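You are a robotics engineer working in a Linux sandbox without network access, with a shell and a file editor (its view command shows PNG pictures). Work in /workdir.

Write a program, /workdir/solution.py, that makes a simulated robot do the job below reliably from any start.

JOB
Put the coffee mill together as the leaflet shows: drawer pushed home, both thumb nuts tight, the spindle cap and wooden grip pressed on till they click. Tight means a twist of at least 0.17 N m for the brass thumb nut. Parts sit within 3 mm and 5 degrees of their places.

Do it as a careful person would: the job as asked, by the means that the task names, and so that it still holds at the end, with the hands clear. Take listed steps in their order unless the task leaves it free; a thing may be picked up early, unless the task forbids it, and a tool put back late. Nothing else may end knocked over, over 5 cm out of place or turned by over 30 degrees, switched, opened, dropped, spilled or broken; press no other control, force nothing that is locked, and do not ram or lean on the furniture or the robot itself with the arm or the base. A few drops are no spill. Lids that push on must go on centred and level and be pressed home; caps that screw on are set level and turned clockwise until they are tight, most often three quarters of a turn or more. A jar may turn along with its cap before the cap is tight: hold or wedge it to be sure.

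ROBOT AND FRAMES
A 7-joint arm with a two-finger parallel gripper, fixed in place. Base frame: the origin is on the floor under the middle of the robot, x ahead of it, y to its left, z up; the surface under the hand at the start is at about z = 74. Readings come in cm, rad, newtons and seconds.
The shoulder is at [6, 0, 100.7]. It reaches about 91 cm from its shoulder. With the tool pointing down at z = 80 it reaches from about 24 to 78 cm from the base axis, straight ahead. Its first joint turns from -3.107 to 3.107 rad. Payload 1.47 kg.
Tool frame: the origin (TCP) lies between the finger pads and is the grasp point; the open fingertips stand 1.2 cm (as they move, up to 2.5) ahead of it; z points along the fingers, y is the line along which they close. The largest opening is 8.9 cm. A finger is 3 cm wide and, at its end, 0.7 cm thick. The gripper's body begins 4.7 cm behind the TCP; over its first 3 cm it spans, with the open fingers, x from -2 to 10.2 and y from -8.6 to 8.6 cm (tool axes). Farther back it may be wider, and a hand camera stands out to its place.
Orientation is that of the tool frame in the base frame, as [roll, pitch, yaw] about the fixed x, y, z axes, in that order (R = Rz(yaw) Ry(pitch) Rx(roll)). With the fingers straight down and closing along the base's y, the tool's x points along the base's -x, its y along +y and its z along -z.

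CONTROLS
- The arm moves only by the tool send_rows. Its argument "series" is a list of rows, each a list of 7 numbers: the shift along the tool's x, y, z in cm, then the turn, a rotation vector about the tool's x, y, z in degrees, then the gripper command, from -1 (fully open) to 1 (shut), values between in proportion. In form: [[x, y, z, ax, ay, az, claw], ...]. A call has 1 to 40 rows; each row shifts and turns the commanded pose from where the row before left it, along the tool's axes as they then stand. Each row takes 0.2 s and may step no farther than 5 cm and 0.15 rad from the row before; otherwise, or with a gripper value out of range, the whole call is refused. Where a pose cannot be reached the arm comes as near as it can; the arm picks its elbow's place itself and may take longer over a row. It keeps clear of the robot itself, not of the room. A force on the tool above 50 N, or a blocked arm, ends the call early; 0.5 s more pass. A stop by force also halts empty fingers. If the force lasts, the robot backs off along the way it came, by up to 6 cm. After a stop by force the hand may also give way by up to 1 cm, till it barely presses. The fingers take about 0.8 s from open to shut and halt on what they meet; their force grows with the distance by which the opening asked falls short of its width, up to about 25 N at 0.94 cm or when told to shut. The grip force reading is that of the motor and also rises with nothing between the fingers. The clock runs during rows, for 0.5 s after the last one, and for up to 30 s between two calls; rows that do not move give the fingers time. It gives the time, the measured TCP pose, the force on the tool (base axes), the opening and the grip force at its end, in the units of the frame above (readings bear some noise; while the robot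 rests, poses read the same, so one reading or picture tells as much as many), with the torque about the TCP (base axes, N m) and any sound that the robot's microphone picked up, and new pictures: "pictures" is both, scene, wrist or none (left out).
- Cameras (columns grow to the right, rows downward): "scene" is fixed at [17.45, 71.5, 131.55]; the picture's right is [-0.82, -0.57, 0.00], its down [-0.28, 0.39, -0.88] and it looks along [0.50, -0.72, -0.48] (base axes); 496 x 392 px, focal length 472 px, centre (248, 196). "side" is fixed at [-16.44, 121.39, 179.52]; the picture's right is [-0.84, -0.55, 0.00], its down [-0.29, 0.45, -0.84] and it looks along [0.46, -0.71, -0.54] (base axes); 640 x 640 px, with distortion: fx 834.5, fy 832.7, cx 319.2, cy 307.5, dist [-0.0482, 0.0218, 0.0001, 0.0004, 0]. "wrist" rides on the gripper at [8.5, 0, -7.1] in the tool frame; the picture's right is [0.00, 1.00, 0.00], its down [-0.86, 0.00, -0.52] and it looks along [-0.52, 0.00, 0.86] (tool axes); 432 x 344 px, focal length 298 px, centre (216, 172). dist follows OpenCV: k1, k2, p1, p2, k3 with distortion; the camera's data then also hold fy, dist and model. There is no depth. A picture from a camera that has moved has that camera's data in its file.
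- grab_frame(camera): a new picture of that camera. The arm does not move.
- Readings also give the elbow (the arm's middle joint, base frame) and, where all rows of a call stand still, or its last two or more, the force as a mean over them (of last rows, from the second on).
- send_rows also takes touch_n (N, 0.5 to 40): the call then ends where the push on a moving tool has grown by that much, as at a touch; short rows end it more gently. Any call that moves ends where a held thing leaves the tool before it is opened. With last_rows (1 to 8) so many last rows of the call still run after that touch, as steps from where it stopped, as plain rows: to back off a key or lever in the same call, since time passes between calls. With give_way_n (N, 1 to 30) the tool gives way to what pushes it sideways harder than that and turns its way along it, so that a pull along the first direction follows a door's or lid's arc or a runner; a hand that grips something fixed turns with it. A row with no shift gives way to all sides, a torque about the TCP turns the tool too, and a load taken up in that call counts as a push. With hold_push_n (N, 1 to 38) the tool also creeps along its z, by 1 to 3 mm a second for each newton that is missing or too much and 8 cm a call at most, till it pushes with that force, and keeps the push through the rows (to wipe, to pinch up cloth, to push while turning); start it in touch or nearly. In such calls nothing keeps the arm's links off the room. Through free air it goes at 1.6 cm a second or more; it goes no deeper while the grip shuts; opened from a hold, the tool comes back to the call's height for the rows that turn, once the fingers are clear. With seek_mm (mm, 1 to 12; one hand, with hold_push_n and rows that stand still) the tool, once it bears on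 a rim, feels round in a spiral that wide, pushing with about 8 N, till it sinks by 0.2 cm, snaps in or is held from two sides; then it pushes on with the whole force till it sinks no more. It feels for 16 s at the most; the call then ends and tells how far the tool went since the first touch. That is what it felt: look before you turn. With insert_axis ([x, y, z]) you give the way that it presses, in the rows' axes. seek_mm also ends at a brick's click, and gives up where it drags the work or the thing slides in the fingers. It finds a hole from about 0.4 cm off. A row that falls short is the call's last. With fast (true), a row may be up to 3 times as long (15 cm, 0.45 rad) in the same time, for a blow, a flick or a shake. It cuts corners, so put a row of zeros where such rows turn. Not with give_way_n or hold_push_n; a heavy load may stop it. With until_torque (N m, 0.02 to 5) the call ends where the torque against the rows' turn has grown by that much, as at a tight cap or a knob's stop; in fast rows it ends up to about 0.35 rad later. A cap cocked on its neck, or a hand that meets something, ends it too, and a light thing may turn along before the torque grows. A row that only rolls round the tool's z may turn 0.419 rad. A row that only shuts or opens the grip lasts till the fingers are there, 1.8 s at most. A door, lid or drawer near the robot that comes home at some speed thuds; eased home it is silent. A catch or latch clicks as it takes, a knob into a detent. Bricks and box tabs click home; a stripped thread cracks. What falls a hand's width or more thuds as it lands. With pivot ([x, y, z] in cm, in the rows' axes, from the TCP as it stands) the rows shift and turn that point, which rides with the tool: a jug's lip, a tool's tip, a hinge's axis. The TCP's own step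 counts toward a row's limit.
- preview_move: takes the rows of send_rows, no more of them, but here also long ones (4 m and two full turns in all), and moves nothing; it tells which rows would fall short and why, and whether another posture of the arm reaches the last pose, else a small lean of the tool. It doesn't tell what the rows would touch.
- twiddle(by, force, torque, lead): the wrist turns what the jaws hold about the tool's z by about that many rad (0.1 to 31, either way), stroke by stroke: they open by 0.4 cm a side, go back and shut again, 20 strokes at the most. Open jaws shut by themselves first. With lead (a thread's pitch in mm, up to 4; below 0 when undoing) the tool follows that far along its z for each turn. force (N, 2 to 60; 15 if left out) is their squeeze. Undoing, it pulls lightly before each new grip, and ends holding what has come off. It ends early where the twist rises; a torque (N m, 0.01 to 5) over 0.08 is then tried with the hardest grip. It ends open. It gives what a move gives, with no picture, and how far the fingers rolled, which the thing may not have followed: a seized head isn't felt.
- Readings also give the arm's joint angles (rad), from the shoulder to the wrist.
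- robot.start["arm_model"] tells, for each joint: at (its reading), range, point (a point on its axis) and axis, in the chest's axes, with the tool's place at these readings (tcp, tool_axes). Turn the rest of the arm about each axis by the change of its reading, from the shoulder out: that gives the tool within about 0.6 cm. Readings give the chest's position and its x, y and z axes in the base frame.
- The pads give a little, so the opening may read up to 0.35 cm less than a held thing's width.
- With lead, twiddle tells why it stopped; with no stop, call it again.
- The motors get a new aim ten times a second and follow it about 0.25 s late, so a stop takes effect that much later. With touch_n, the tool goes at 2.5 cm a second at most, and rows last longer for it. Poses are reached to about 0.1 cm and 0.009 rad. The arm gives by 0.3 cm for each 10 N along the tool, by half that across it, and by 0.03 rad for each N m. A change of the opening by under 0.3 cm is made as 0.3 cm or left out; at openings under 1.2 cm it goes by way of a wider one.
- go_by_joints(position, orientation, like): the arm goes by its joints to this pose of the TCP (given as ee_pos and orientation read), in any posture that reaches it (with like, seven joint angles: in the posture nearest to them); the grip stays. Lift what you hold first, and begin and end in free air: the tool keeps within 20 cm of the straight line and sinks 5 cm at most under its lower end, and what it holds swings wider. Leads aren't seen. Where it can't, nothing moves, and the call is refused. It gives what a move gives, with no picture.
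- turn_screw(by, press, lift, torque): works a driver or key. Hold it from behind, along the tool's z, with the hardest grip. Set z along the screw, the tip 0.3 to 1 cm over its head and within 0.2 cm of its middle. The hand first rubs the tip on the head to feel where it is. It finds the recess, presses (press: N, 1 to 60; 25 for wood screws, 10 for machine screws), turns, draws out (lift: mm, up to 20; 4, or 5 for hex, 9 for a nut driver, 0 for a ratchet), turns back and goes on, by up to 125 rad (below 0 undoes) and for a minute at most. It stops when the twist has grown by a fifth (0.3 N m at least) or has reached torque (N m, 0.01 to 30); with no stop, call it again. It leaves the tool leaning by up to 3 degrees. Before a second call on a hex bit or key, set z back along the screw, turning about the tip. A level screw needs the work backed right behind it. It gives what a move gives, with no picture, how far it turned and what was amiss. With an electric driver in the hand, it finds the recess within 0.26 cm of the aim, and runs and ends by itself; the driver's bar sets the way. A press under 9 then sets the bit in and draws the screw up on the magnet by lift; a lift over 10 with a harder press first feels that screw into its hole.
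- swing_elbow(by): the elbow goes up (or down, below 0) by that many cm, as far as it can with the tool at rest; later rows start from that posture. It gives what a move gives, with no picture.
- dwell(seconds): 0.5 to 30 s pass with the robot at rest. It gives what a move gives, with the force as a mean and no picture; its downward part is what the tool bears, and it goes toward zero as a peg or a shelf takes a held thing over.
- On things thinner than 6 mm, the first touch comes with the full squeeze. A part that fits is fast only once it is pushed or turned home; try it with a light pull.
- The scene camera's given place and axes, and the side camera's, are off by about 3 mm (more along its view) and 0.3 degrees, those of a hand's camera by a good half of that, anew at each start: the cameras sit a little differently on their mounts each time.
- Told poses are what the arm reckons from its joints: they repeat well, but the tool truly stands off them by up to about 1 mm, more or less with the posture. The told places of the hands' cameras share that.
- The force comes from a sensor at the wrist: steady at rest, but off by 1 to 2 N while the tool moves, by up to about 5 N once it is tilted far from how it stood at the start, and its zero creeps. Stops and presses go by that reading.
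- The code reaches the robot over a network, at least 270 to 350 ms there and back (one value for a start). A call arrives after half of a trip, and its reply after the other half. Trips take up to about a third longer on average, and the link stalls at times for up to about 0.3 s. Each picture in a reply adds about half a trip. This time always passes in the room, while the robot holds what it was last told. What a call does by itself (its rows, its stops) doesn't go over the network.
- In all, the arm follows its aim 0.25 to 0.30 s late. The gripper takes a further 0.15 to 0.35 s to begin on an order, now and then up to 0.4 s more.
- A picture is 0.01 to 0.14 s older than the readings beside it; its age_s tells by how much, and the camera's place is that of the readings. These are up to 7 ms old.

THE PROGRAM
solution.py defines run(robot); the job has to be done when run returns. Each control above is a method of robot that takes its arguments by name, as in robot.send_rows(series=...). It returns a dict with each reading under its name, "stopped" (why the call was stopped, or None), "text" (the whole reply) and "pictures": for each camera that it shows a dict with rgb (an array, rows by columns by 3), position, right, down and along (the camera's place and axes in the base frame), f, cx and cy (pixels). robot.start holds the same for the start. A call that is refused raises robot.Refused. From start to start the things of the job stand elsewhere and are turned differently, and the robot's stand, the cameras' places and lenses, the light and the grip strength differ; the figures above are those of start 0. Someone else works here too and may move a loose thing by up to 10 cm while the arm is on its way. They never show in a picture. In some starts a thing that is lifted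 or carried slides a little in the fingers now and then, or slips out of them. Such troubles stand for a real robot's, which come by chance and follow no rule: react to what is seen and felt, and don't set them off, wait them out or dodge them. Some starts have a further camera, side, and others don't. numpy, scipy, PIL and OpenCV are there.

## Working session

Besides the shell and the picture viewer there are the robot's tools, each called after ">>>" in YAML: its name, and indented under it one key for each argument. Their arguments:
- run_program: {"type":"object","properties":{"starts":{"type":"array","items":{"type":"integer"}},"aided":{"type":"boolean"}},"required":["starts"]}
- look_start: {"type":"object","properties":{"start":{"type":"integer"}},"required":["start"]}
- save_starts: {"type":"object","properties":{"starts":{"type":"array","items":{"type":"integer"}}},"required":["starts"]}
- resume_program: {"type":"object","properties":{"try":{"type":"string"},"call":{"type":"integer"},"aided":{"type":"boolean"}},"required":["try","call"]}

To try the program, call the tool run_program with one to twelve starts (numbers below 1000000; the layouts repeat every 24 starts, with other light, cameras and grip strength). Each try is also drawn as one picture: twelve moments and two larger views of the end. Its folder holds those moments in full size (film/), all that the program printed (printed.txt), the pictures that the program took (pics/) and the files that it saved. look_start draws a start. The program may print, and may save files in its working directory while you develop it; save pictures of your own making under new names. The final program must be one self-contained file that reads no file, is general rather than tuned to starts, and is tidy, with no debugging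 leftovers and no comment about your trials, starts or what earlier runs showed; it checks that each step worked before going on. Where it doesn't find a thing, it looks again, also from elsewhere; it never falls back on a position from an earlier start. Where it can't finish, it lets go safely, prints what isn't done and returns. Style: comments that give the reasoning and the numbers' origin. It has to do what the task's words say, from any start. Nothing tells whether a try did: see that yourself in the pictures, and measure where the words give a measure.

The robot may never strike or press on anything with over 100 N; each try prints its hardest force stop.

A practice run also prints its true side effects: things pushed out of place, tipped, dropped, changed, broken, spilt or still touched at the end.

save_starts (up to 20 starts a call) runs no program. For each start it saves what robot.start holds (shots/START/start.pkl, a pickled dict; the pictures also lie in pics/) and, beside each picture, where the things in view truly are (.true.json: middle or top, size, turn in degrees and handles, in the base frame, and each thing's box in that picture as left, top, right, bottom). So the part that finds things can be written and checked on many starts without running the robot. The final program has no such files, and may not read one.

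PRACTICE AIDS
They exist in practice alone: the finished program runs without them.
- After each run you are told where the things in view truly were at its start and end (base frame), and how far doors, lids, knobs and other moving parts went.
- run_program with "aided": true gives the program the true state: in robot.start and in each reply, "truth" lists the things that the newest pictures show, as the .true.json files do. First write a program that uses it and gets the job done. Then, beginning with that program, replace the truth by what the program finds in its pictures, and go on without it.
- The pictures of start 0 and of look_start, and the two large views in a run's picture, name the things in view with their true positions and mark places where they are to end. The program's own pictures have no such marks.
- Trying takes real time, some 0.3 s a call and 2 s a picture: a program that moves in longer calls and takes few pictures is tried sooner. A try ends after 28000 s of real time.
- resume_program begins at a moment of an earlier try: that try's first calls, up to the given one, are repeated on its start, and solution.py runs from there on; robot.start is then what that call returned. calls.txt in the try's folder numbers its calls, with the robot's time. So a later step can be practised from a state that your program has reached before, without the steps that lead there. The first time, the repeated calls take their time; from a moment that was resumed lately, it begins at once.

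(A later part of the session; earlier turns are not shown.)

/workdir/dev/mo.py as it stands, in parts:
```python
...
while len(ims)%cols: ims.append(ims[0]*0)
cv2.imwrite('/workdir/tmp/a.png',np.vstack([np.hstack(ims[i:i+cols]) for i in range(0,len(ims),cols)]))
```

>>> run_program:
  starts: [252,253,254,255,256,257,258,259,260,261,262,263]

```text
start 252: the program ran to its end; ended at 2088 s after 1043 calls; force stops 0; side effects: none; picture: runs/046_start252/film.png
truly, at the start (base frame, cm): coffee mill middle [58.6, -15.0, 81.9], turned -77.0 degrees; ring burr middle [81.6, 11.5, 75.3], turned -7.0 degrees; mill spindle middle [69.5, 0.5, 81.4], turned -90.0 degrees; coil spring middle [71.4, 11.0, 75.8], turned -165.0 degrees; spring collar middle [63.0, 4.5, 75.8], turned -90.0 degrees; bean hopper middle [78.3, 27.5, 76.1], turned 23.0 degrees; brass pillar middle [68.4, 16.1, 77.1], turned -50.0 degrees; hopper lid middle [73.8, -32.3, 75.9], turned 90.0 degrees; brass pillar middle [63.6, 27.8, 76.3], turned -13.0 degrees; hopper lid middle [67.3, -36.2, 75.9], turned -90.0 degrees; iron bridge middle [51.0, 11.0, 76.0], turned -90.0 degrees; bearing bush middle [59.4, 12.4, 75.5], turned 16.0 degrees; setting wheel middle [56.5, 3.0, 75.8], turned -90.0 degrees; fibre washer middle [52.0, -34.0, 75.7], turned -90.0 degrees; crank handle middle [59.5, -36.9, 76.4], turned 129.0 degrees; mill drawer middle [60.7, -50.9, 77.2], turned 4.0 degrees
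truly, at the end (base frame, cm): coffee mill middle [55.5, -16.0, 81.9], turned -86.0 degrees; ring burr middle [55.7, -16.0, 83.1], turned -51.0 degrees; mill spindle middle [55.8, -16.0, 86.7], turned -86.0 degrees; coil spring middle [55.8, -16.0, 85.4], turned -99.0 degrees; spring collar middle [55.8, -16.0, 86.8], turned -108.0 degrees; bean hopper middle [55.6, -16.1, 85.5], turned -1.0 degrees; brass pillar middle [55.3, -9.2, 85.3], turned -97.0 degrees; hopper lid middle [52.5, -16.4, 88.4], turned 94.0 degrees; brass pillar middle [56.2, -22.9, 85.3], turned 90.0 degrees; hopper lid middle [59.1, -15.9, 88.4], turned -86.0 degrees; iron bridge middle [55.7, -16.1, 88.1], turned 94.0 degrees; bearing bush middle [55.8, -16.0, 88.5], turned -75.0 degrees; setting wheel middle [55.8, -16.0, 89.7], turned -99.0 degrees; fibre washer middle [55.8, -16.0, 90.3], turned -65.0 degrees; crank handle middle [56.1, -20.2, 91.9], turned -86.0 degrees; mill drawer middle [53.4, -16.2, 77.6], turned -86.0 degrees
Trying again: the burr slipped out of the fingers
Trying again: the pillar slipped out of the fingers
Trying again: the crank slipped out of the fingers
The mill is put together.

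start 253: the program ran to its end; ended at 1873 s after 963 calls; force stops 0; side effects: none; picture: runs/046_start253/film.png
truly, at the start (base frame, cm): coffee mill middle [68.6, -6.4, 81.9], turned -93.0 degrees; ring burr middle [73.3, 16.7, 76.1], turned 145.0 degrees; mill spindle middle [69.5, 10.5, 81.4], turned -90.0 degrees; coil spring middle [61.9, 26.2, 75.8], turned 46.0 degrees; spring collar middle [63.0, 14.5, 75.8], turned -90.0 degrees; bean hopper middle [72.3, 27.8, 76.9], turned -90.0 degrees; brass pillar middle [70.6, 38.7, 76.3], turned 28.0 degrees; hopper lid middle [75.1, -26.2, 75.9], turned -90.0 degrees; brass pillar middle [73.3, 6.6, 76.3], turned 100.0 degrees; hopper lid middle [67.3, -26.2, 75.9], turned -90.0 degrees; iron bridge middle [51.0, 21.0, 76.0], turned -90.0 degrees; bearing bush middle [57.0, 20.0, 75.5], turned -90.0 degrees; setting wheel middle [56.5, 13.0, 75.8], turned -90.0 degrees; fibre washer middle [52.0, -24.0, 75.7], turned -90.0 degrees; crank handle middle [58.5, -26.0, 76.4], turned -90.0 degrees; mill drawer middle [70.7, -39.4, 77.2], turned 85.0 degrees
truly, at the end (base frame, cm): coffee mill middle [55.6, -6.0, 81.9], turned -91.0 degrees; ring burr middle [55.8, -5.9, 83.1], turned 97.0 degrees; mill spindle middle [55.8, -6.0, 86.7], turned -92.0 degrees; coil spring middle [55.8, -6.1, 85.4], turned 58.0 degrees; spring collar middle [55.8, -6.0, 86.8], turned -84.0 degrees; bean hopper middle [55.7, -5.9, 85.5], turned -113.0 degrees; brass pillar middle [55.7, -12.9, 85.3], turned -161.0 degrees; hopper lid middle [52.4, -5.8, 88.4], turned 89.0 degrees; brass pillar middle [55.8, 0.8, 85.3], turned 129.0 degrees; hopper lid middle [59.1, -5.8, 88.4], turned -91.0 degrees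; iron bridge middle [55.7, -6.0, 88.1], turned 89.0 degrees; bearing bush middle [55.8, -6.0, 88.5], turned -102.0 degrees; setting wheel middle [55.7, -6.0, 89.7], turned -122.0 degrees; fibre washer middle [55.8, -6.0, 90.3], turned -48.0 degrees; crank handle middle [55.6, -10.2, 91.9], turned -92.0 degrees; mill drawer middle [53.4, -5.8, 77.6], turned -91.0 degrees
Trying again: the grip slipped out of the fingers
The mill is put together.

start 254: the program ran to its end; ended at 1839 s after 980 calls; force stops 0; side effects: none; picture: runs/046_start254/film.png
truly, at the start (base frame, cm): coffee mill middle [63.3, -15.0, 81.9], turned 176.0 degrees; ring burr middle [73.1, 9.0, 76.1], turned 149.0 degrees; mill spindle middle [69.5, 0.5, 81.4], turned -90.0 degrees; coil spring middle [82.0, 6.7, 75.0], turned -165.0 degrees; spring collar middle [63.0, 4.5, 75.8], turned -90.0 degrees; bean hopper middle [77.0, 25.1, 76.7], turned -151.0 degrees; brass pillar middle [65.7, 11.3, 77.1], turned -56.0 degrees; hopper lid middle [75.1, -36.2, 75.9], turned -90.0 degrees; brass pillar middle [73.1, 2.1, 77.1], turned 25.0 degrees; hopper lid middle [67.3, -36.2, 75.9], turned -90.0 degrees; iron bridge middle [51.0, 11.0, 76.0], turned -90.0 degrees; bearing bush middle [52.4, 30.0, 74.7], turned 175.0 degrees; setting wheel middle [56.5, 3.0, 75.8], turned -90.0 degrees; fibre washer middle [52.0, -34.0, 75.7], turned -90.0 degrees; crank handle middle [58.8, -33.8, 76.4], turned -104.0 degrees; mill drawer middle [68.3, -58.2, 77.0], turned 13.0 degrees
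truly, at the end (base frame, cm): coffee mill middle [55.7, -15.7, 81.9], turned -94.0 degrees; ring burr middle [55.9, -15.7, 83.1], turned 101.0 degrees; mill spindle middle [55.9, -15.7, 86.6], turned -95.0 degrees; coil spring middle [55.8, -15.7, 85.4], turned 179.0 degrees; spring collar middle [55.9, -15.7, 86.8], turned -88.0 degrees; bean hopper middle [56.0, -15.6, 85.5], turned -158.0 degrees; brass pillar middle [55.4, -22.5, 85.3], turned -97.0 degrees; hopper lid middle [52.6, -15.3, 88.4], turned 87.0 degrees; brass pillar middle [56.3, -8.9, 85.3], turned -7.0 degrees; hopper lid middle [59.2, -15.8, 88.4], turned -94.0 degrees; iron bridge middle [55.9, -15.7, 88.1], turned 87.0 degrees; bearing bush middle [55.9, -15.7, 88.5], turned 120.0 degrees; setting wheel middle [55.9, -15.7, 89.7], turned -111.0 degrees; fibre washer middle [56.0, -15.7, 90.3], turned -94.0 degrees; crank handle middle [55.6, -19.8, 91.9], turned -95.0 degrees; mill drawer middle [53.6, -15.5, 77.6], turned -94.0 degrees
The mill is put together.

start 255: the program ran to its end; ended at 2656 s after 1499 calls; force stops 0; side effects: none; picture: runs/046_start255/film.png
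truly, at the start (base frame, cm): coffee mill middle [70.1, 3.0, 81.9], turned -98.0 degrees; ring burr middle [84.7, 26.7, 75.9], turned -130.0 degrees; mill spindle middle [74.5, 20.5, 81.4], turned -90.0 degrees; coil spring middle [73.3, 31.7, 75.8], turned 71.0 degrees; spring collar middle [68.0, 24.5, 75.8], turned -90.0 degrees; bean hopper middle [78.9, 43.0, 76.9], turned -153.0 degrees; brass pillar middle [73.9, 15.1, 76.3], turned -161.0 degrees; hopper lid middle [80.1, -16.2, 75.9], turned -90.0 degrees; brass pillar middle [73.0, 25.8, 77.1], turned 161.0 degrees; hopper lid middle [72.3, -16.2, 75.9], turned -90.0 degrees; iron bridge middle [56.0, 31.0, 76.0], turned -90.0 degrees; bearing bush middle [53.4, 42.4, 75.5], turned 43.0 degrees; setting wheel middle [61.5, 23.0, 75.8], turned -90.0 degrees; fibre washer middle [57.0, -14.0, 75.7], turned -90.0 degrees; crank handle middle [63.5, -16.0, 76.4], turned -90.0 degrees; mill drawer middle [68.4, -35.9, 77.2], turned -111.0 degrees
truly, at the end (base frame, cm): coffee mill middle [55.7, 4.0, 81.9], turned -98.0 degrees; ring burr middle [56.0, 4.0, 83.1], turned -95.0 degrees; mill spindle middle [55.9, 4.0, 86.6], turned 20.0 degrees; coil spring middle [56.0, 4.0, 85.4], turned 63.0 degrees; spring collar middle [56.0, 4.0, 86.8], turned -132.0 degrees; bean hopper middle [56.0, 4.0, 85.5], turned 124.0 degrees; brass pillar middle [56.9, 10.8, 85.3], turned -147.0 degrees; hopper lid middle [80.1, -16.2, 75.9], turned -90.0 degrees; brass pillar middle [55.0, -2.7, 85.3], turned -115.0 degrees; hopper lid middle [72.3, -16.2, 75.9], turned -90.0 degrees; iron bridge middle [56.0, 3.9, 88.1], turned -97.0 degrees; bearing bush middle [59.9, 7.2, 84.0], turned -34.0 degrees; setting wheel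 middle [61.5, 23.0, 75.8], turned -90.0 degrees; fibre washer middle [57.0, -14.0, 75.7], turned -90.0 degrees; crank handle middle [63.5, -16.0, 76.4], turned -90.0 degrees; mill drawer middle [53.6, 4.2, 77.6], turned -98.0 degrees
Trying again: the fingers closed to 0.0 cm on the spring, not to 1.6
Trying again: the bush slipped out of the fingers
No close look for the bush: the camera can't get near enough
Trying again: the bush is nowhere to be seen
Trying again: the bush is nowhere to be seen
Trying again: the bush is nowhere to be seen
Trying again: the bush is nowhere to be seen
Trying again: the bush is nowhere to be seen
No close look for the bush: the camera can't get near enough
Trying again: the bush is nowhere to be seen
No close look for the bush: the camera can't get near enough
Trying again: the bush is nowhere to be seen
Trying again: the bush is nowhere to be seen
No close look for the bush: the camera can't get near enough
Trying again: the bush is nowhere to be seen
Trying again: the bush is nowhere to be seen
No close look for the bush: the camera can't get near enough
Trying again: the bush is nowhere to be seen
Stopped: the bush did not get into its place.  Not done: bush, nut, nut, lid, lid, wheel, washer, crank, cap, grip

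start 256: the program ran to its end; ended at 2031 s after 1044 calls; force stops 0; side effects: none; picture: runs/046_start256/film.png
truly, at the start (base frame, cm): coffee mill middle [67.5, 4.0, 81.9], turned -90.0 degrees; ring burr middle [80.1, 34.0, 75.8], turned -5.0 degrees; mill spindle middle [69.5, 20.5, 81.4], turned -90.0 degrees; coil spring middle [69.7, 14.9, 75.0], turned -176.0 degrees; spring collar middle [63.0, 24.5, 75.8], turned -90.0 degrees; bean hopper middle [70.4, 37.7, 76.9], turned 90.0 degrees; brass pillar middle [66.2, 51.0, 76.3], turned -14.0 degrees; hopper lid middle [75.1, -16.2, 75.9], turned -90.0 degrees; brass pillar middle [71.1, 47.4, 76.3], turned 87.0 degrees; hopper lid middle [67.3, -16.2, 75.9], turned -90.0 degrees; iron bridge middle [51.0, 31.0, 76.0], turned -90.0 degrees; bearing bush middle [48.1, 49.5, 74.7], turned 179.0 degrees; setting wheel middle [56.5, 23.0, 75.8], turned -90.0 degrees; fibre washer middle [52.0, -14.0, 75.7], turned -90.0 degrees; crank handle middle [59.4, -13.0, 76.4], turned -54.0 degrees; mill drawer middle [66.2, -33.5, 77.2], turned -41.0 degrees
truly, at the end (base frame, cm): coffee mill middle [55.7, 4.1, 81.9], turned -90.0 degrees; ring burr middle [55.9, 4.2, 83.1], turned -13.0 degrees; mill spindle middle [56.0, 4.2, 86.6], turned -91.0 degrees; spring collar middle [56.0, 4.2, 86.8], turned -117.0 degrees; bean hopper middle [55.9, 4.2, 85.5], turned 71.0 degrees; brass pillar middle [56.0, -2.6, 85.3], turned -58.0 degrees; hopper lid middle [52.7, 4.2, 88.4], turned 90.0 degrees; brass pillar middle [55.9, 11.0, 85.3], turned -103.0 degrees; hopper lid middle [59.3, 4.3, 88.4], turned -90.0 degrees; iron bridge middle [56.0, 4.2, 88.1], turned -90.0 degrees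; bearing bush middle [56.0, 4.2, 88.5], turned 123.0 degrees; setting wheel middle [56.0, 4.2, 89.7], turned -108.0 degrees; fibre washer middle [56.0, 4.2, 90.3], turned -69.0 degrees; crank handle middle [55.9, 0.1, 91.9], turned -91.0 degrees; mill drawer middle [53.6, 4.1, 77.6], turned -90.0 degrees; brass thumb nut middle [55.9, 10.9, 89.2], turned -18.0 degrees
Trying again: the drawer does not go into its opening
The mill is put together.

start 257: the program ran to its end; ended at 2009 s after 1090 calls; force stops 0; side effects: none; picture: runs/046_start257/film.png
truly, at the start (base frame, cm): coffee mill middle [67.3, -17.4, 81.9], turned 89.0 degrees; ring burr middle [68.6, 8.1, 76.1], turned 71.0 degrees; mill spindle middle [69.5, 0.5, 81.4], turned -90.0 degrees; coil spring middle [65.1, -3.5, 75.0], turned -156.0 degrees; spring collar middle [63.0, 4.5, 75.8], turned -90.0 degrees; bean hopper middle [78.2, 20.8, 76.9], turned 114.0 degrees; brass pillar middle [61.7, 17.2, 77.1], turned 164.0 degrees; hopper lid middle [75.1, -36.2, 75.9], turned -90.0 degrees; brass pillar middle [65.3, 29.7, 76.3], turned 25.0 degrees; hopper lid middle [67.3, -36.2, 75.9], turned -90.0 degrees; iron bridge middle [51.0, 11.0, 76.0], turned -90.0 degrees; bearing bush middle [54.1, 28.7, 74.7], turned -151.0 degrees; setting wheel middle [56.5, 3.0, 75.8], turned -90.0 degrees; fibre washer middle [52.0, -34.0, 75.7], turned -90.0 degrees; crank handle middle [61.8, -34.0, 76.4], turned 95.0 degrees; mill drawer middle [68.5, -52.9, 77.2], turned 96.0 degrees
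truly, at the end (base frame, cm): coffee mill middle [55.7, -16.1, 81.9], turned -95.0 degrees; ring burr middle [55.9, -16.0, 83.1], turned 63.0 degrees; mill spindle middle [55.9, -16.1, 86.7], turned -96.0 degrees; coil spring middle [55.9, -16.0, 85.4], turned -70.0 degrees; spring collar middle [55.9, -16.1, 86.8], turned -61.0 degrees; bean hopper middle [55.9, -16.0, 85.5], turned 74.0 degrees; brass pillar middle [56.6, -9.3, 85.3], turned 110.0 degrees; hopper lid middle [52.6, -15.6, 88.4], turned 85.0 degrees; brass pillar middle [55.3, -22.8, 85.3], turned -40.0 degrees; hopper lid middle [59.1, -16.3, 88.4], turned -95.0 degrees; iron bridge middle [55.8, -16.1, 88.1], turned 85.0 degrees; bearing bush middle [55.8, -16.0, 88.5], turned 162.0 degrees; setting wheel middle [55.8, -16.0, 89.7], turned -107.0 degrees; fibre washer middle [55.8, -16.0, 90.3], turned -81.0 degrees; crank handle middle [55.4, -20.2, 91.9], turned -96.0 degrees; mill drawer middle [53.5, -15.8, 77.6], turned -95.0 degrees
Trying again: the lid slipped out of the fingers
The mill is put together.

start 258: the program ran to its end; ended at 3616 s after 1654 calls; force stops 0; side effects: none; picture: runs/046_start258/film.png
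truly, at the start (base frame, cm): coffee mill middle [64.9, -15.0, 81.9], turned -159.0 degrees; ring burr middle [75.9, 7.7, 76.1], turned -163.0 degrees; mill spindle middle [69.5, 0.5, 81.4], turned -90.0 degrees; coil spring middle [62.6, -0.5, 75.8], turned -107.0 degrees; spring collar middle [63.0, 4.5, 75.8], turned -90.0 degrees; bean hopper middle [76.5, 22.7, 76.9], turned 48.0 degrees; brass pillar middle [65.2, 33.4, 76.3], turned 110.0 degrees; hopper lid middle [75.1, -36.2, 75.9], turned -90.0 degrees; brass pillar middle [64.4, 28.4, 76.3], turned -99.0 degrees; hopper lid middle [67.3, -36.2, 75.9], turned -90.0 degrees; iron bridge middle [51.0, 11.0, 76.0], turned -90.0 degrees; bearing bush middle [56.3, 30.8, 74.7], turned 162.0 degrees; setting wheel middle [56.5, 3.0, 75.8], turned -90.0 degrees; fibre washer middle [52.0, -34.0, 75.7], turned -90.0 degrees; crank handle middle [59.9, -36.0, 76.4], turned -99.0 degrees; mill drawer middle [70.5, -50.2, 77.2], turned -90.0 degrees
truly, at the end (base frame, cm): coffee mill middle [55.9, -16.0, 81.9], turned -90.0 degrees; ring burr middle [56.1, -16.0, 83.1], turned 158.0 degrees; mill spindle middle [56.1, -16.0, 86.6], turned -103.0 degrees; coil spring middle [56.0, -15.9, 85.4], turned -130.0 degrees; spring collar middle [56.1, -16.0, 86.8], turned -145.0 degrees; bean hopper middle [56.2, -15.9, 85.5], turned 8.0 degrees; brass pillar middle [56.2, -22.8, 85.3], turned 47.0 degrees; hopper lid middle [75.1, -36.2, 75.9], turned -90.0 degrees; brass pillar middle [56.2, -9.2, 85.3], turned -158.0 degrees; hopper lid middle [67.3, -36.2, 75.9], turned -90.0 degrees; iron bridge middle [56.1, -16.0, 88.1], turned 90.0 degrees; bearing bush middle [56.1, -16.0, 88.5], turned 120.0 degrees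; setting wheel middle [56.5, 3.0, 75.8], turned -90.0 degrees; fibre washer middle [52.0, -34.0, 75.7], turned -90.0 degrees; crank handle middle [59.9, -36.0, 76.4], turned -99.0 degrees; mill drawer middle [53.8, -16.0, 77.6], turned -90.0 degrees
Trying again: the nut slipped out of the fingers
Trying again: the nut has not come tight
Trying again: the nut has not come tight
Trying again: the nut has not come tight
Trying again: the nut has not come tight
Trying again: the nut has not come tight
Trying again: the nut has not come tight
Trying again: the nut has not come tight
Trying again: the nut has not come tight
Trying again: the nut has not come tight
Trying again: the nut has not come tight
Trying again: the nut has not come tight
Stopped: the nut did not get into its place.  Not done: nut, lid, lid, wheel, washer, crank, cap, grip

start 259: the program ran to its end; ended at 2597 s after 1498 calls; force stops 0; side effects: none; picture: runs/046_start259/film.png
truly, at the start (base frame, cm): coffee mill middle [59.6, 4.1, 81.9], turned -93.0 degrees; ring burr middle [75.9, 14.1, 75.3], turned 127.0 degrees; mill spindle middle [69.5, 20.5, 81.4], turned -90.0 degrees; coil spring middle [62.3, 43.0, 75.8], turned 91.0 degrees; spring collar middle [63.0, 24.5, 75.8], turned -90.0 degrees; bean hopper middle [72.9, 42.4, 76.9], turned -80.0 degrees; brass pillar middle [66.6, 16.3, 76.3], turned 89.0 degrees; hopper lid middle [75.1, -16.2, 75.9], turned -90.0 degrees; brass pillar middle [62.3, 50.7, 76.3], turned 74.0 degrees; hopper lid middle [64.4, -13.2, 75.9], turned -82.0 degrees; iron bridge middle [51.0, 31.0, 76.0], turned -90.0 degrees; bearing bush middle [49.2, 42.6, 75.5], turned -78.0 degrees; setting wheel middle [56.5, 23.0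, 75.8], turned -90.0 degrees; fibre washer middle [52.0, -14.0, 75.7], turned -90.0 degrees; crank handle middle [58.5, -16.0, 76.4], turned -90.0 degrees; mill drawer middle [69.8, -31.9, 77.2], turned -81.0 degrees
truly, at the end (base frame, cm): coffee mill middle [55.6, 4.0, 81.9], turned -91.0 degrees; ring burr middle [55.8, 4.0, 83.1], turned 103.0 degrees; mill spindle middle [55.8, 4.0, 86.7], turned -104.0 degrees; coil spring middle [55.8, 3.9, 85.4], turned -37.0 degrees; spring collar middle [55.8, 4.0, 86.8], turned -92.0 degrees; bean hopper middle [55.9, 4.0, 85.5], turned -37.0 degrees; brass pillar middle [56.0, 10.8, 85.3], turned 106.0 degrees; hopper lid middle [52.5, 4.0, 88.4], turned 89.0 degrees; brass pillar middle [55.7, -2.8, 85.3], turned 24.0 degrees; hopper lid middle [59.1, 4.0, 88.4], turned -91.0 degrees; iron bridge middle [55.8, 4.1, 88.1], turned -91.0 degrees; bearing bush middle [55.8, 4.1, 88.5], turned -34.0 degrees; setting wheel middle [55.7, 4.1, 89.7], turned -108.0 degrees; fibre washer middle [97.9, 77.9, 75.4], turned 92.0 degrees; crank handle middle [58.5, -16.0, 76.4], turned -90.0 degrees; mill drawer middle [53.5, 4.1, 77.6], turned -91.0 degrees
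Trying again: the fingers closed to 0.0 cm on the burr, not to 4.2
Trying again: the hopper slipped out of the fingers
Trying again: the washer slipped out of the fingers
Trying again: the washer slipped out of the fingers
Trying again: the washer is nowhere to be seen
Trying again: the washer is nowhere to be seen
Trying again: the washer is nowhere to be seen
Trying again: the washer is nowhere to be seen
Trying again: the washer is nowhere to be seen
Trying again: the washer is nowhere to be seen
Trying again: the washer is nowhere to be seen
Trying again: the washer is nowhere to be seen
Trying again: the washer is nowhere to be seen
Trying again: the washer is nowhere to be seen
Stopped: the washer did not get into its place.  Not done: washer, crank, cap, grip

start 260: the program ran to its end; ended at 2085 s after 1073 calls; force stops 0; side effects: none; picture: runs/046_start260/film.png
truly, at the start (base frame, cm): coffee mill middle [65.4, 6.4, 81.9], turned -12.0 degrees; ring burr middle [77.5, 27.1, 76.1], turned 1.0 degrees; mill spindle middle [69.5, 20.5, 81.4], turned -90.0 degrees; coil spring middle [69.0, 35.2, 75.8], turned 68.0 degrees; spring collar middle [63.0, 24.5, 75.8], turned -90.0 degrees; bean hopper middle [77.3, 46.2, 76.6], turned 55.0 degrees; brass pillar middle [64.7, 44.3, 77.1], turned 27.0 degrees; hopper lid middle [74.3, -17.3, 75.9], turned -91.0 degrees; brass pillar middle [80.8, 32.6, 76.3], turned 123.0 degrees; hopper lid middle [66.5, -17.1, 75.9], turned -91.0 degrees; iron bridge middle [51.0, 31.0, 76.0], turned -90.0 degrees; bearing bush middle [53.8, 43.8, 75.5], turned 110.0 degrees; setting wheel middle [56.5, 23.0, 75.8], turned -90.0 degrees; fibre washer middle [51.2, -14.6, 75.7], turned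 -91.0 degrees; crank handle middle [58.4, -10.7, 76.1], turned 97.0 degrees; mill drawer middle [69.3, -31.2, 77.2], turned -91.0 degrees
truly, at the end (base frame, cm): coffee mill middle [55.7, 3.7, 81.9], turned -87.0 degrees; ring burr middle [55.9, 3.6, 83.1], turned -2.0 degrees; mill spindle middle [55.9, 3.7, 86.6], turned -88.0 degrees; coil spring middle [55.8, 3.7, 85.4], turned -38.0 degrees; spring collar middle [55.9, 3.7, 86.8], turned -73.0 degrees; bean hopper middle [55.8, 3.6, 85.5], turned 85.0 degrees; brass pillar middle [56.3, -3.1, 85.3], turned 123.0 degrees; hopper lid middle [52.7, 3.4, 88.4], turned 93.0 degrees; brass pillar middle [55.7, 10.5, 85.3], turned -39.0 degrees; hopper lid middle [59.3, 3.8, 88.4], turned -87.0 degrees; iron bridge middle [55.9, 3.6, 88.1], turned -87.0 degrees; bearing bush middle [55.9, 3.7, 88.5], turned 59.0 degrees; setting wheel middle [55.9, 3.7, 89.7], turned -127.0 degrees; fibre washer middle [55.9, 3.8, 90.3], turned -72.0 degrees; crank handle middle [56.0, -0.4, 91.9], turned -88.0 degrees; mill drawer middle [53.6, 3.7, 77.6], turned -87.0 degrees
Trying again: the drawer slipped out of the fingers
Trying again: the drawer slipped out of the fingers
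Trying again: the crank is not to be seen in its place
The mill is put together.

start 261: the program ran to its end; ended at 1713 s after 901 calls; force stops 0; side effects: none; picture: runs/046_start261/film.png
truly, at the start (base frame, cm): coffee mill middle [68.2, -4.3, 81.9], turned -88.0 degrees; ring burr middle [67.7, 43.5, 75.3], turned 142.0 degrees; mill spindle middle [69.5, 10.5, 81.4], turned -90.0 degrees; coil spring middle [69.2, 17.6, 75.8], turned -163.0 degrees; spring collar middle [63.0, 14.5, 75.8], turned -90.0 degrees; bean hopper middle [81.1, 32.4, 76.5], turned -87.0 degrees; brass pillar middle [77.0, 19.4, 77.1], turned -103.0 degrees; hopper lid middle [75.1, -26.2, 75.9], turned -90.0 degrees; brass pillar middle [74.2, 8.6, 77.1], turned 91.0 degrees; hopper lid middle [67.3, -26.2, 75.9], turned -90.0 degrees; iron bridge middle [51.0, 21.0, 76.0], turned -90.0 degrees; bearing bush middle [56.0, 31.6, 75.5], turned -93.0 degrees; setting wheel middle [56.5, 13.0, 75.8], turned -90.0 degrees; fibre washer middle [52.0, -24.0, 75.7], turned -90.0 degrees; crank handle middle [58.5, -26.0, 76.4], turned -90.0 degrees; mill drawer middle [69.9, -45.2, 77.2], turned -21.0 degrees
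truly, at the end (base frame, cm): coffee mill middle [55.7, -6.2, 81.9], turned -89.0 degrees; ring burr middle [55.9, -6.2, 83.1], turned 115.0 degrees; mill spindle middle [55.8, -6.2, 86.7], turned -90.0 degrees; coil spring middle [55.8, -6.2, 85.4], turned 138.0 degrees; spring collar middle [55.9, -6.2, 86.8], turned -80.0 degrees; bean hopper middle [55.8, -6.3, 85.5], turned -85.0 degrees; brass pillar middle [56.0, -13.0, 85.3], turned -12.0 degrees; hopper lid middle [52.5, -6.4, 88.4], turned 91.0 degrees; brass pillar middle [55.7, 0.6, 85.3], turned 107.0 degrees; hopper lid middle [59.1, -6.3, 88.4], turned -89.0 degrees; iron bridge middle [55.8, -6.2, 88.1], turned 91.0 degrees; bearing bush middle [55.8, -6.1, 88.5], turned -145.0 degrees; setting wheel middle [55.8, -6.1, 89.7], turned -114.0 degrees; fibre washer middle [55.8, -6.1, 90.3], turned -81.0 degrees; crank handle middle [55.8, -10.3, 91.9], turned -90.0 degrees; mill drawer middle [53.5, -6.2, 77.6], turned -89.0 degrees
The mill is put together.

start 262: the program ran to its end; ended at 1711 s after 888 calls; force stops 0; side effects: none; picture: runs/046_start262/film.png
truly, at the start (base frame, cm): coffee mill middle [67.7, -6.2, 81.9], turned -92.0 degrees; ring burr middle [75.9, 10.8, 76.1], turned 129.0 degrees; mill spindle middle [69.5, 10.5, 81.4], turned -90.0 degrees; coil spring middle [65.5, 41.3, 75.0], turned -163.0 degrees; spring collar middle [63.0, 14.5, 75.8], turned -90.0 degrees; bean hopper middle [77.2, 29.1, 76.9], turned -135.0 degrees; brass pillar middle [66.0, 29.5, 77.1], turned 125.0 degrees; hopper lid middle [75.1, -26.2, 75.9], turned -90.0 degrees; brass pillar middle [68.5, 17.0, 77.1], turned -147.0 degrees; hopper lid middle [66.2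, -27.3, 75.9], turned -129.0 degrees; iron bridge middle [51.0, 21.0, 76.0], turned -90.0 degrees; bearing bush middle [47.6, 35.4, 74.8], turned 98.0 degrees; setting wheel middle [56.5, 13.0, 75.8], turned -90.0 degrees; fibre washer middle [52.0, -24.0, 75.7], turned -90.0 degrees; crank handle middle [58.5, -26.0, 76.4], turned -90.0 degrees; mill drawer middle [61.9, -49.4, 77.0], turned -124.0 degrees
truly, at the end (base frame, cm): coffee mill middle [55.7, -6.0, 81.9], turned -91.0 degrees; ring burr middle [55.8, -5.9, 83.1], turned 145.0 degrees; mill spindle middle [55.9, -5.9, 86.7], turned -92.0 degrees; coil spring middle [55.8, -5.8, 85.4], turned -89.0 degrees; spring collar middle [55.9, -6.0, 86.8], turned -144.0 degrees; bean hopper middle [55.8, -5.9, 85.5], turned -160.0 degrees; brass pillar middle [55.7, -12.8, 85.3], turned 95.0 degrees; hopper lid middle [52.5, -5.8, 88.4], turned 89.0 degrees; brass pillar middle [55.9, 0.8, 85.3], turned -128.0 degrees; hopper lid middle [59.1, -5.8, 88.4], turned -91.0 degrees; iron bridge middle [55.8, -5.9, 88.1], turned 89.0 degrees; bearing bush middle [55.8, -5.8, 88.5], turned -11.0 degrees; setting wheel middle [55.8, -5.8, 89.7], turned -130.0 degrees; fibre washer middle [55.8, -5.8, 90.3], turned -49.0 degrees; crank handle middle [55.7, -10.0, 92.0], turned -92.0 degrees; mill drawer middle [53.5, -6.0, 77.6], turned -91.0 degrees
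The mill is put together.

start 263: the program ran to its end; ended at 2066 s after 1071 calls; force stops 0; side effects: none; picture: runs/046_start263/film.png
truly, at the start (base frame, cm): coffee mill middle [65.2, 4.0, 81.9], turned 16.0 degrees; ring burr middle [75.4, 18.8, 76.1], turned 132.0 degrees; mill spindle middle [69.5, 20.5, 81.4], turned -90.0 degrees; coil spring middle [70.5, 29.4, 75.8], turned 166.0 degrees; spring collar middle [63.0, 24.5, 75.8], turned -90.0 degrees; bean hopper middle [71.3, 46.3, 76.6], turned 72.0 degrees; brass pillar middle [81.3, 34.3, 76.3], turned -136.0 degrees; hopper lid middle [73.7, -15.1, 75.9], turned -87.0 degrees; brass pillar middle [69.0, 24.5, 77.1], turned 131.0 degrees; hopper lid middle [64.0, -13.5, 75.9], turned -111.0 degrees; iron bridge middle [51.0, 31.0, 76.0], turned -90.0 degrees; bearing bush middle [59.9, 31.7, 75.5], turned 154.0 degrees; setting wheel middle [56.5, 23.0, 75.8], turned -90.0 degrees; fibre washer middle [50.5, -14.2, 75.7], turned -87.0 degrees; crank handle middle [56.4, -18.2, 76.4], turned -90.0 degrees; mill drawer middle [65.6, -36.3, 77.2], turned 96.0 degrees
truly, at the end (base frame, cm): coffee mill middle [55.8, 3.9, 81.9], turned -88.0 degrees; ring burr middle [55.9, 3.9, 83.1], turned 147.0 degrees; mill spindle middle [55.9, 3.9, 86.7], turned -88.0 degrees; coil spring middle [55.8, 3.8, 85.4], turned -79.0 degrees; spring collar middle [55.9, 3.9, 86.8], turned -90.0 degrees; bean hopper middle [55.8, 3.8, 85.5], turned 66.0 degrees; brass pillar middle [56.2, -2.9, 85.3], turned 38.0 degrees; hopper lid middle [52.7, 3.7, 88.4], turned 92.0 degrees; brass pillar middle [55.7, 10.6, 85.3], turned 155.0 degrees; hopper lid middle [59.3, 4.0, 88.4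], turned -88.0 degrees; iron bridge middle [56.0, 3.9, 88.1], turned -88.0 degrees; bearing bush middle [55.9, 4.0, 88.5], turned 148.0 degrees; setting wheel middle [55.9, 4.0, 89.7], turned -116.0 degrees; fibre washer middle [55.9, 4.0, 90.3], turned -71.0 degrees; crank handle middle [56.0, -0.2, 91.9], turned -88.0 degrees; mill drawer middle [53.6, 3.7, 77.6], turned -88.0 degrees
Trying again: the nut slipped out of the fingers
Trying again: the lid slipped out of the fingers
The mill is put together.
```

```bash
cd /workdir; ls runs/046_start258 runs/046_start258/pics | head -20; ls runs/046_start258/pics | wc -l; sed -n 1,5p runs/046_start258/calls.txt | cut -c1-300; wc -l runs/046_start258/calls.txt; grep -n "until_torque" runs/046_start258/calls.txt | head -5 | cut -c1-300
```

```text
runs/046_start258:
calls.txt
film
film.png
pics
printed.txt
solution.py

runs/046_start258/pics:
000_scene.json
000_scene.png
000_side.json
000_side.png
000_wrist.json
000_wrist.png
005_wrist.json
005_wrist.png
007_wrist.json
007_wrist.png
009_wrist.json
410
1 1.1 s go_by_joints
2 3.7 s go_by_joints
3 6.2 s go_by_joints
4 6.6 s grab_frame
5 8.4 s go_by_joints
1654 runs/046_start258/calls.txt
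```

View /workdir/runs/046_start258/film.png

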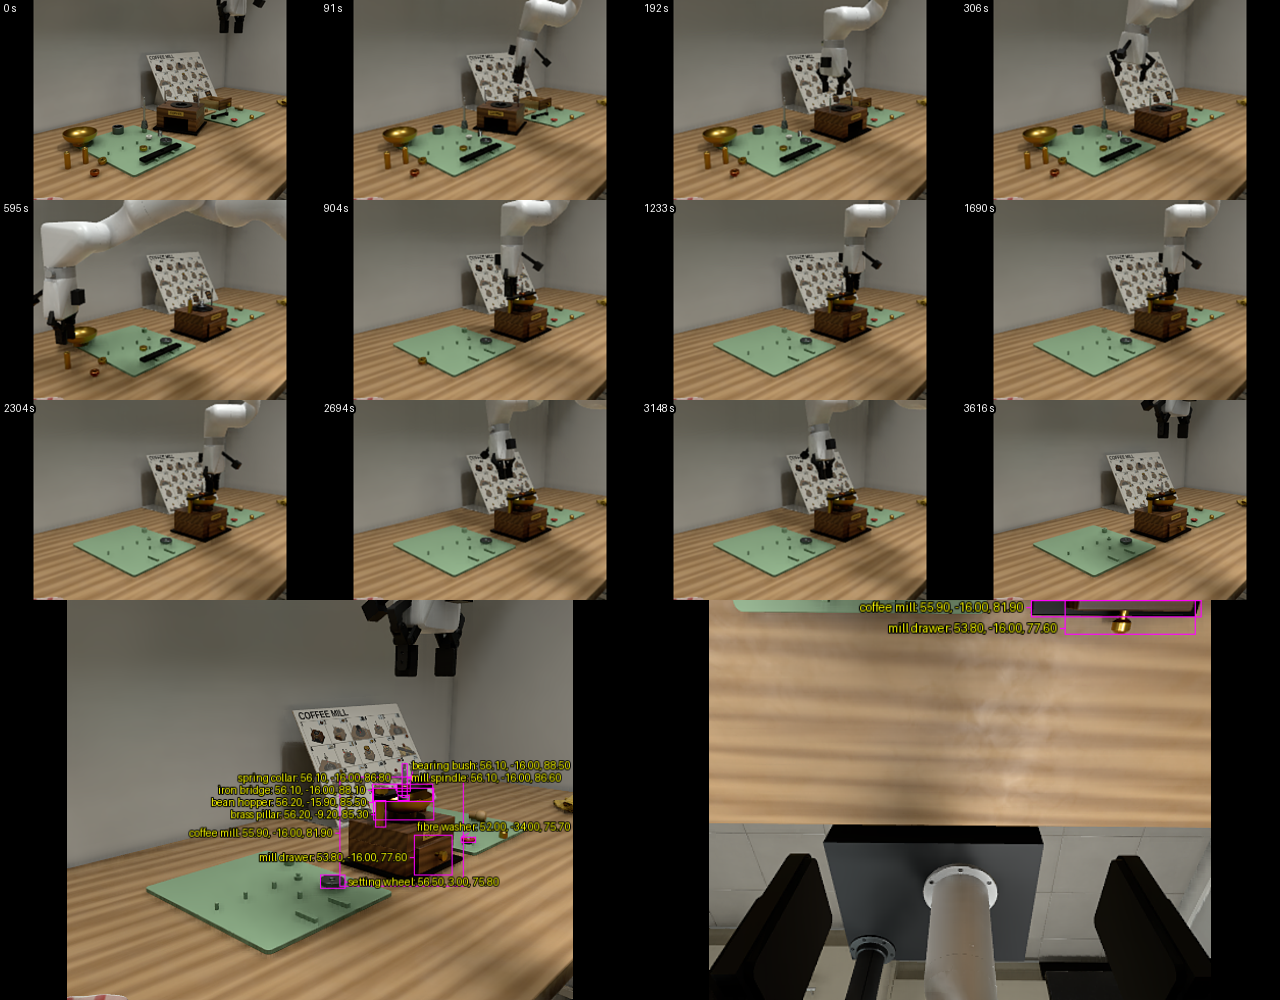

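```bash
cd /workdir && grep grab runs/046_start258/calls.txt | awk '$2>960 && $2<1500' | awk '{printf "%s:%s ", $1,$2}'; cat runs/046_start258/printed.txt | head -3; cat > dev/pics.py <<'E'
import sys,cv2,numpy as np,glob
# pics.py cols scale run n1 n2 ... (call numbers of grab_frame) -> tmp/a.png
cols,scale,run=int(sys.argv[1]),float(sys.argv[2]),sys.argv[3]
ims=[]
for n in sys.argv[4:]:
    f=[g for k in (1,0) for g in glob.glob(f'/workdir/runs/{run}/pics/{int(n)+k:03d}_wrist.png')][0]
    im=cv2.resize((255*(cv2.imread(f)/255.)**.75).astype(np.uint8),None,fx=scale,fy=scale,interpolation=cv2.INTER_CUBIC); cv2.putText(im,n,(5,20),0,.7,(0,255,255),2); ims.append(im)
while len(ims)%cols: ims.append(ims[0]*0)
cv2.imwrite('/workdir/tmp/a.png',np.vstack([np.hstack(ims[i:i+cols]) for i in range(0,len(ims),cols)]))
E
```

```text
542:1005.4 545:1010.9 548:1014.7 550:1018.0 553:1023.0 558:1032.1 563:1040.0 565:1043.2 568:1046.7 570:1050.1 572:1053.2 574:1056.2 576:1061.1 578:1064.8 581:1069.9 586:1079.4 589:1085.2 597:1099.2 599:1103.2 602:1107.6 689:1323.6 691:1326.8 693:1329.6 695:1333.0 698:1341.6 Trying again: the nut slipped out of the fingers
Trying again: the nut has not come tight
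Trying again: the nut has not come tight
```

```bash
cd /workdir && python dev/pics.py 3 1.2 046_start258 581 586 589 597 599 602 689 691 693
```

```text
Traceback (most recent call last):
  File "/workdir/dev/pics.py", line 6, in <module>
    f=[g for k in (1,0) for g in glob.glob(f'/workdir/runs/{run}/pics/{int(n)+k:03d}_wrist.png')][0]
      ~~~~~~~~~~~~~~~~~~~~~~~~~~~~~~~~~~~~~~~~~~~~~~~~~~~~~~~~~~~~~~~~~~~~~~~~~~~~~~~~~~~~~~~~~~~^^^
IndexError: list index out of range
```

View /workdir/tmp/a.png

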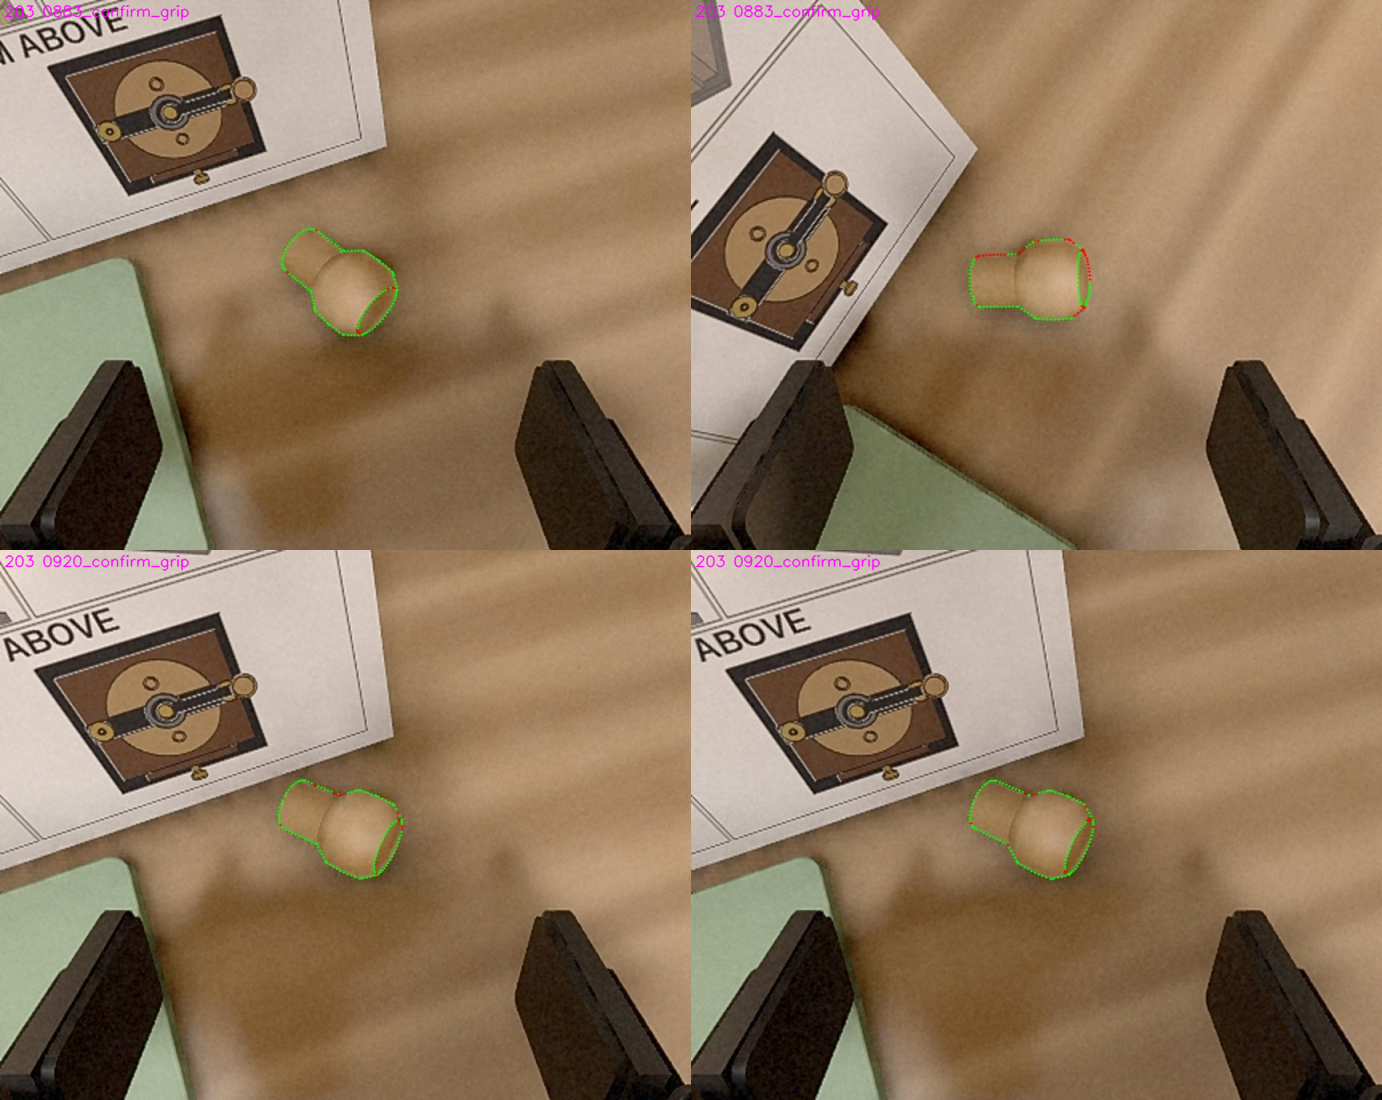

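```bash
cd /workdir && rm tmp/a.png; ls runs/046_start258/pics | grep wrist.png | sed 's/_wrist.png//' | sort -n | tr '\n' ' '; echo; grep -c grab runs/046_start258/calls.txt; grep grab runs/046_start258/calls.txt | awk '{printf "%s ", $1}' | tail -c 600
```

```text
000 005 007 009 012 014 016 019 021 024 026 029 032 036 038 041 043 046 048 050 053 055 059 062 064 067 069 073 078 081 089 092 095 100 102 105 107 115 118 121 126 128 130 133 135 143 145 149 151 155 161 169 183 186 198 200 206 209 214 219 222 232 235 239 241 244 249 253 258 270 272 275 278 281 286 289 301 303 308 310 313 318 321 332 334 337 340 343 348 351 365 369 371 373 377 382 385 397 400 403 405 408 414 418 423 436 438 440 442 445 450 454 459 470 472 474 477 480 485 489 494 510 512 515 517 520 526 529 539 541 544 596 599 602 604 607 612 617 619 622 624 626 628 631 633 636 641 644 652 654 657 748 750 752 754 757 847 849 851 853 856 945 948 950 952 955 1044 1046 1048 1050 1053 1142 1144 1146 1148 1151 1240 1242 1244 1246 1249 1338 1340 1342 1344 1347 1435 1437 1439 1441 1444 1533 1535 1537 1539 1542 1630 1632 1634 1636 1639 1727 1729 
202
198 201 204 206 209 214 217 222 233 235 238 240 243 248 251 262 264 268 270 273 278 281 291 293 296 298 301 306 309 322 326 328 330 333 338 341 352 355 358 360 363 368 372 377 389 391 393 395 398 403 406 411 422 424 426 428 431 436 440 445 460 462 465 467 470 475 478 488 490 493 542 545 548 550 553 558 563 565 568 570 572 574 576 578 581 586 589 597 599 602 689 691 693 695 698 785 787 789 791 794 881 883 885 887 890 977 979 981 983 986 1073 1075 1077 1079 1082 1169 1171 1173 1175 1178 1265 1267 1269 1271 1274 1361 1363 1365 1367 1370 1457 1459 1461 1463 1466 1553 1555 1557 1559 1562 1649 1651 
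```

```bash
cd /workdir && cat > dev/pics.py <<'E'
import sys,cv2,numpy as np,glob,os
# pics.py cols scale run n1 n2 ... (call numbers of grab_frame) -> tmp/a.png
cols,scale,run=int(sys.argv[1]),float(sys.argv[2]),sys.argv[3]
files=sorted(glob.glob(f'/workdir/runs/{run}/pics/*_wrist.png'),key=lambda f:int(os.path.basename(f).split('_')[0]))[1:]
grabs=[l.split()[0] for l in open(f'/workdir/runs/{run}/calls.txt') if 'grab' in l]
ims=[]
for n in sys.argv[4:]:
    f=files[grabs.index(n)]
    im=cv2.resize((255*(cv2.imread(f)/255.)**.75).astype(np.uint8),None,fx=scale,fy=scale,interpolation=cv2.INTER_CUBIC); cv2.putText(im,n,(5,20),0,.7,(0,255,255),2); ims.append(im)
while len(ims)%cols: ims.append(ims[0]*0)
cv2.imwrite('/workdir/tmp/a.png',np.vstack([np.hstack(ims[i:i+cols]) for i in range(0,len(ims),cols)]))
E
python dev/pics.py 3 1.2 046_start258 581 586 589 597 599 602 689 691 693
```

```text
(no output)
```

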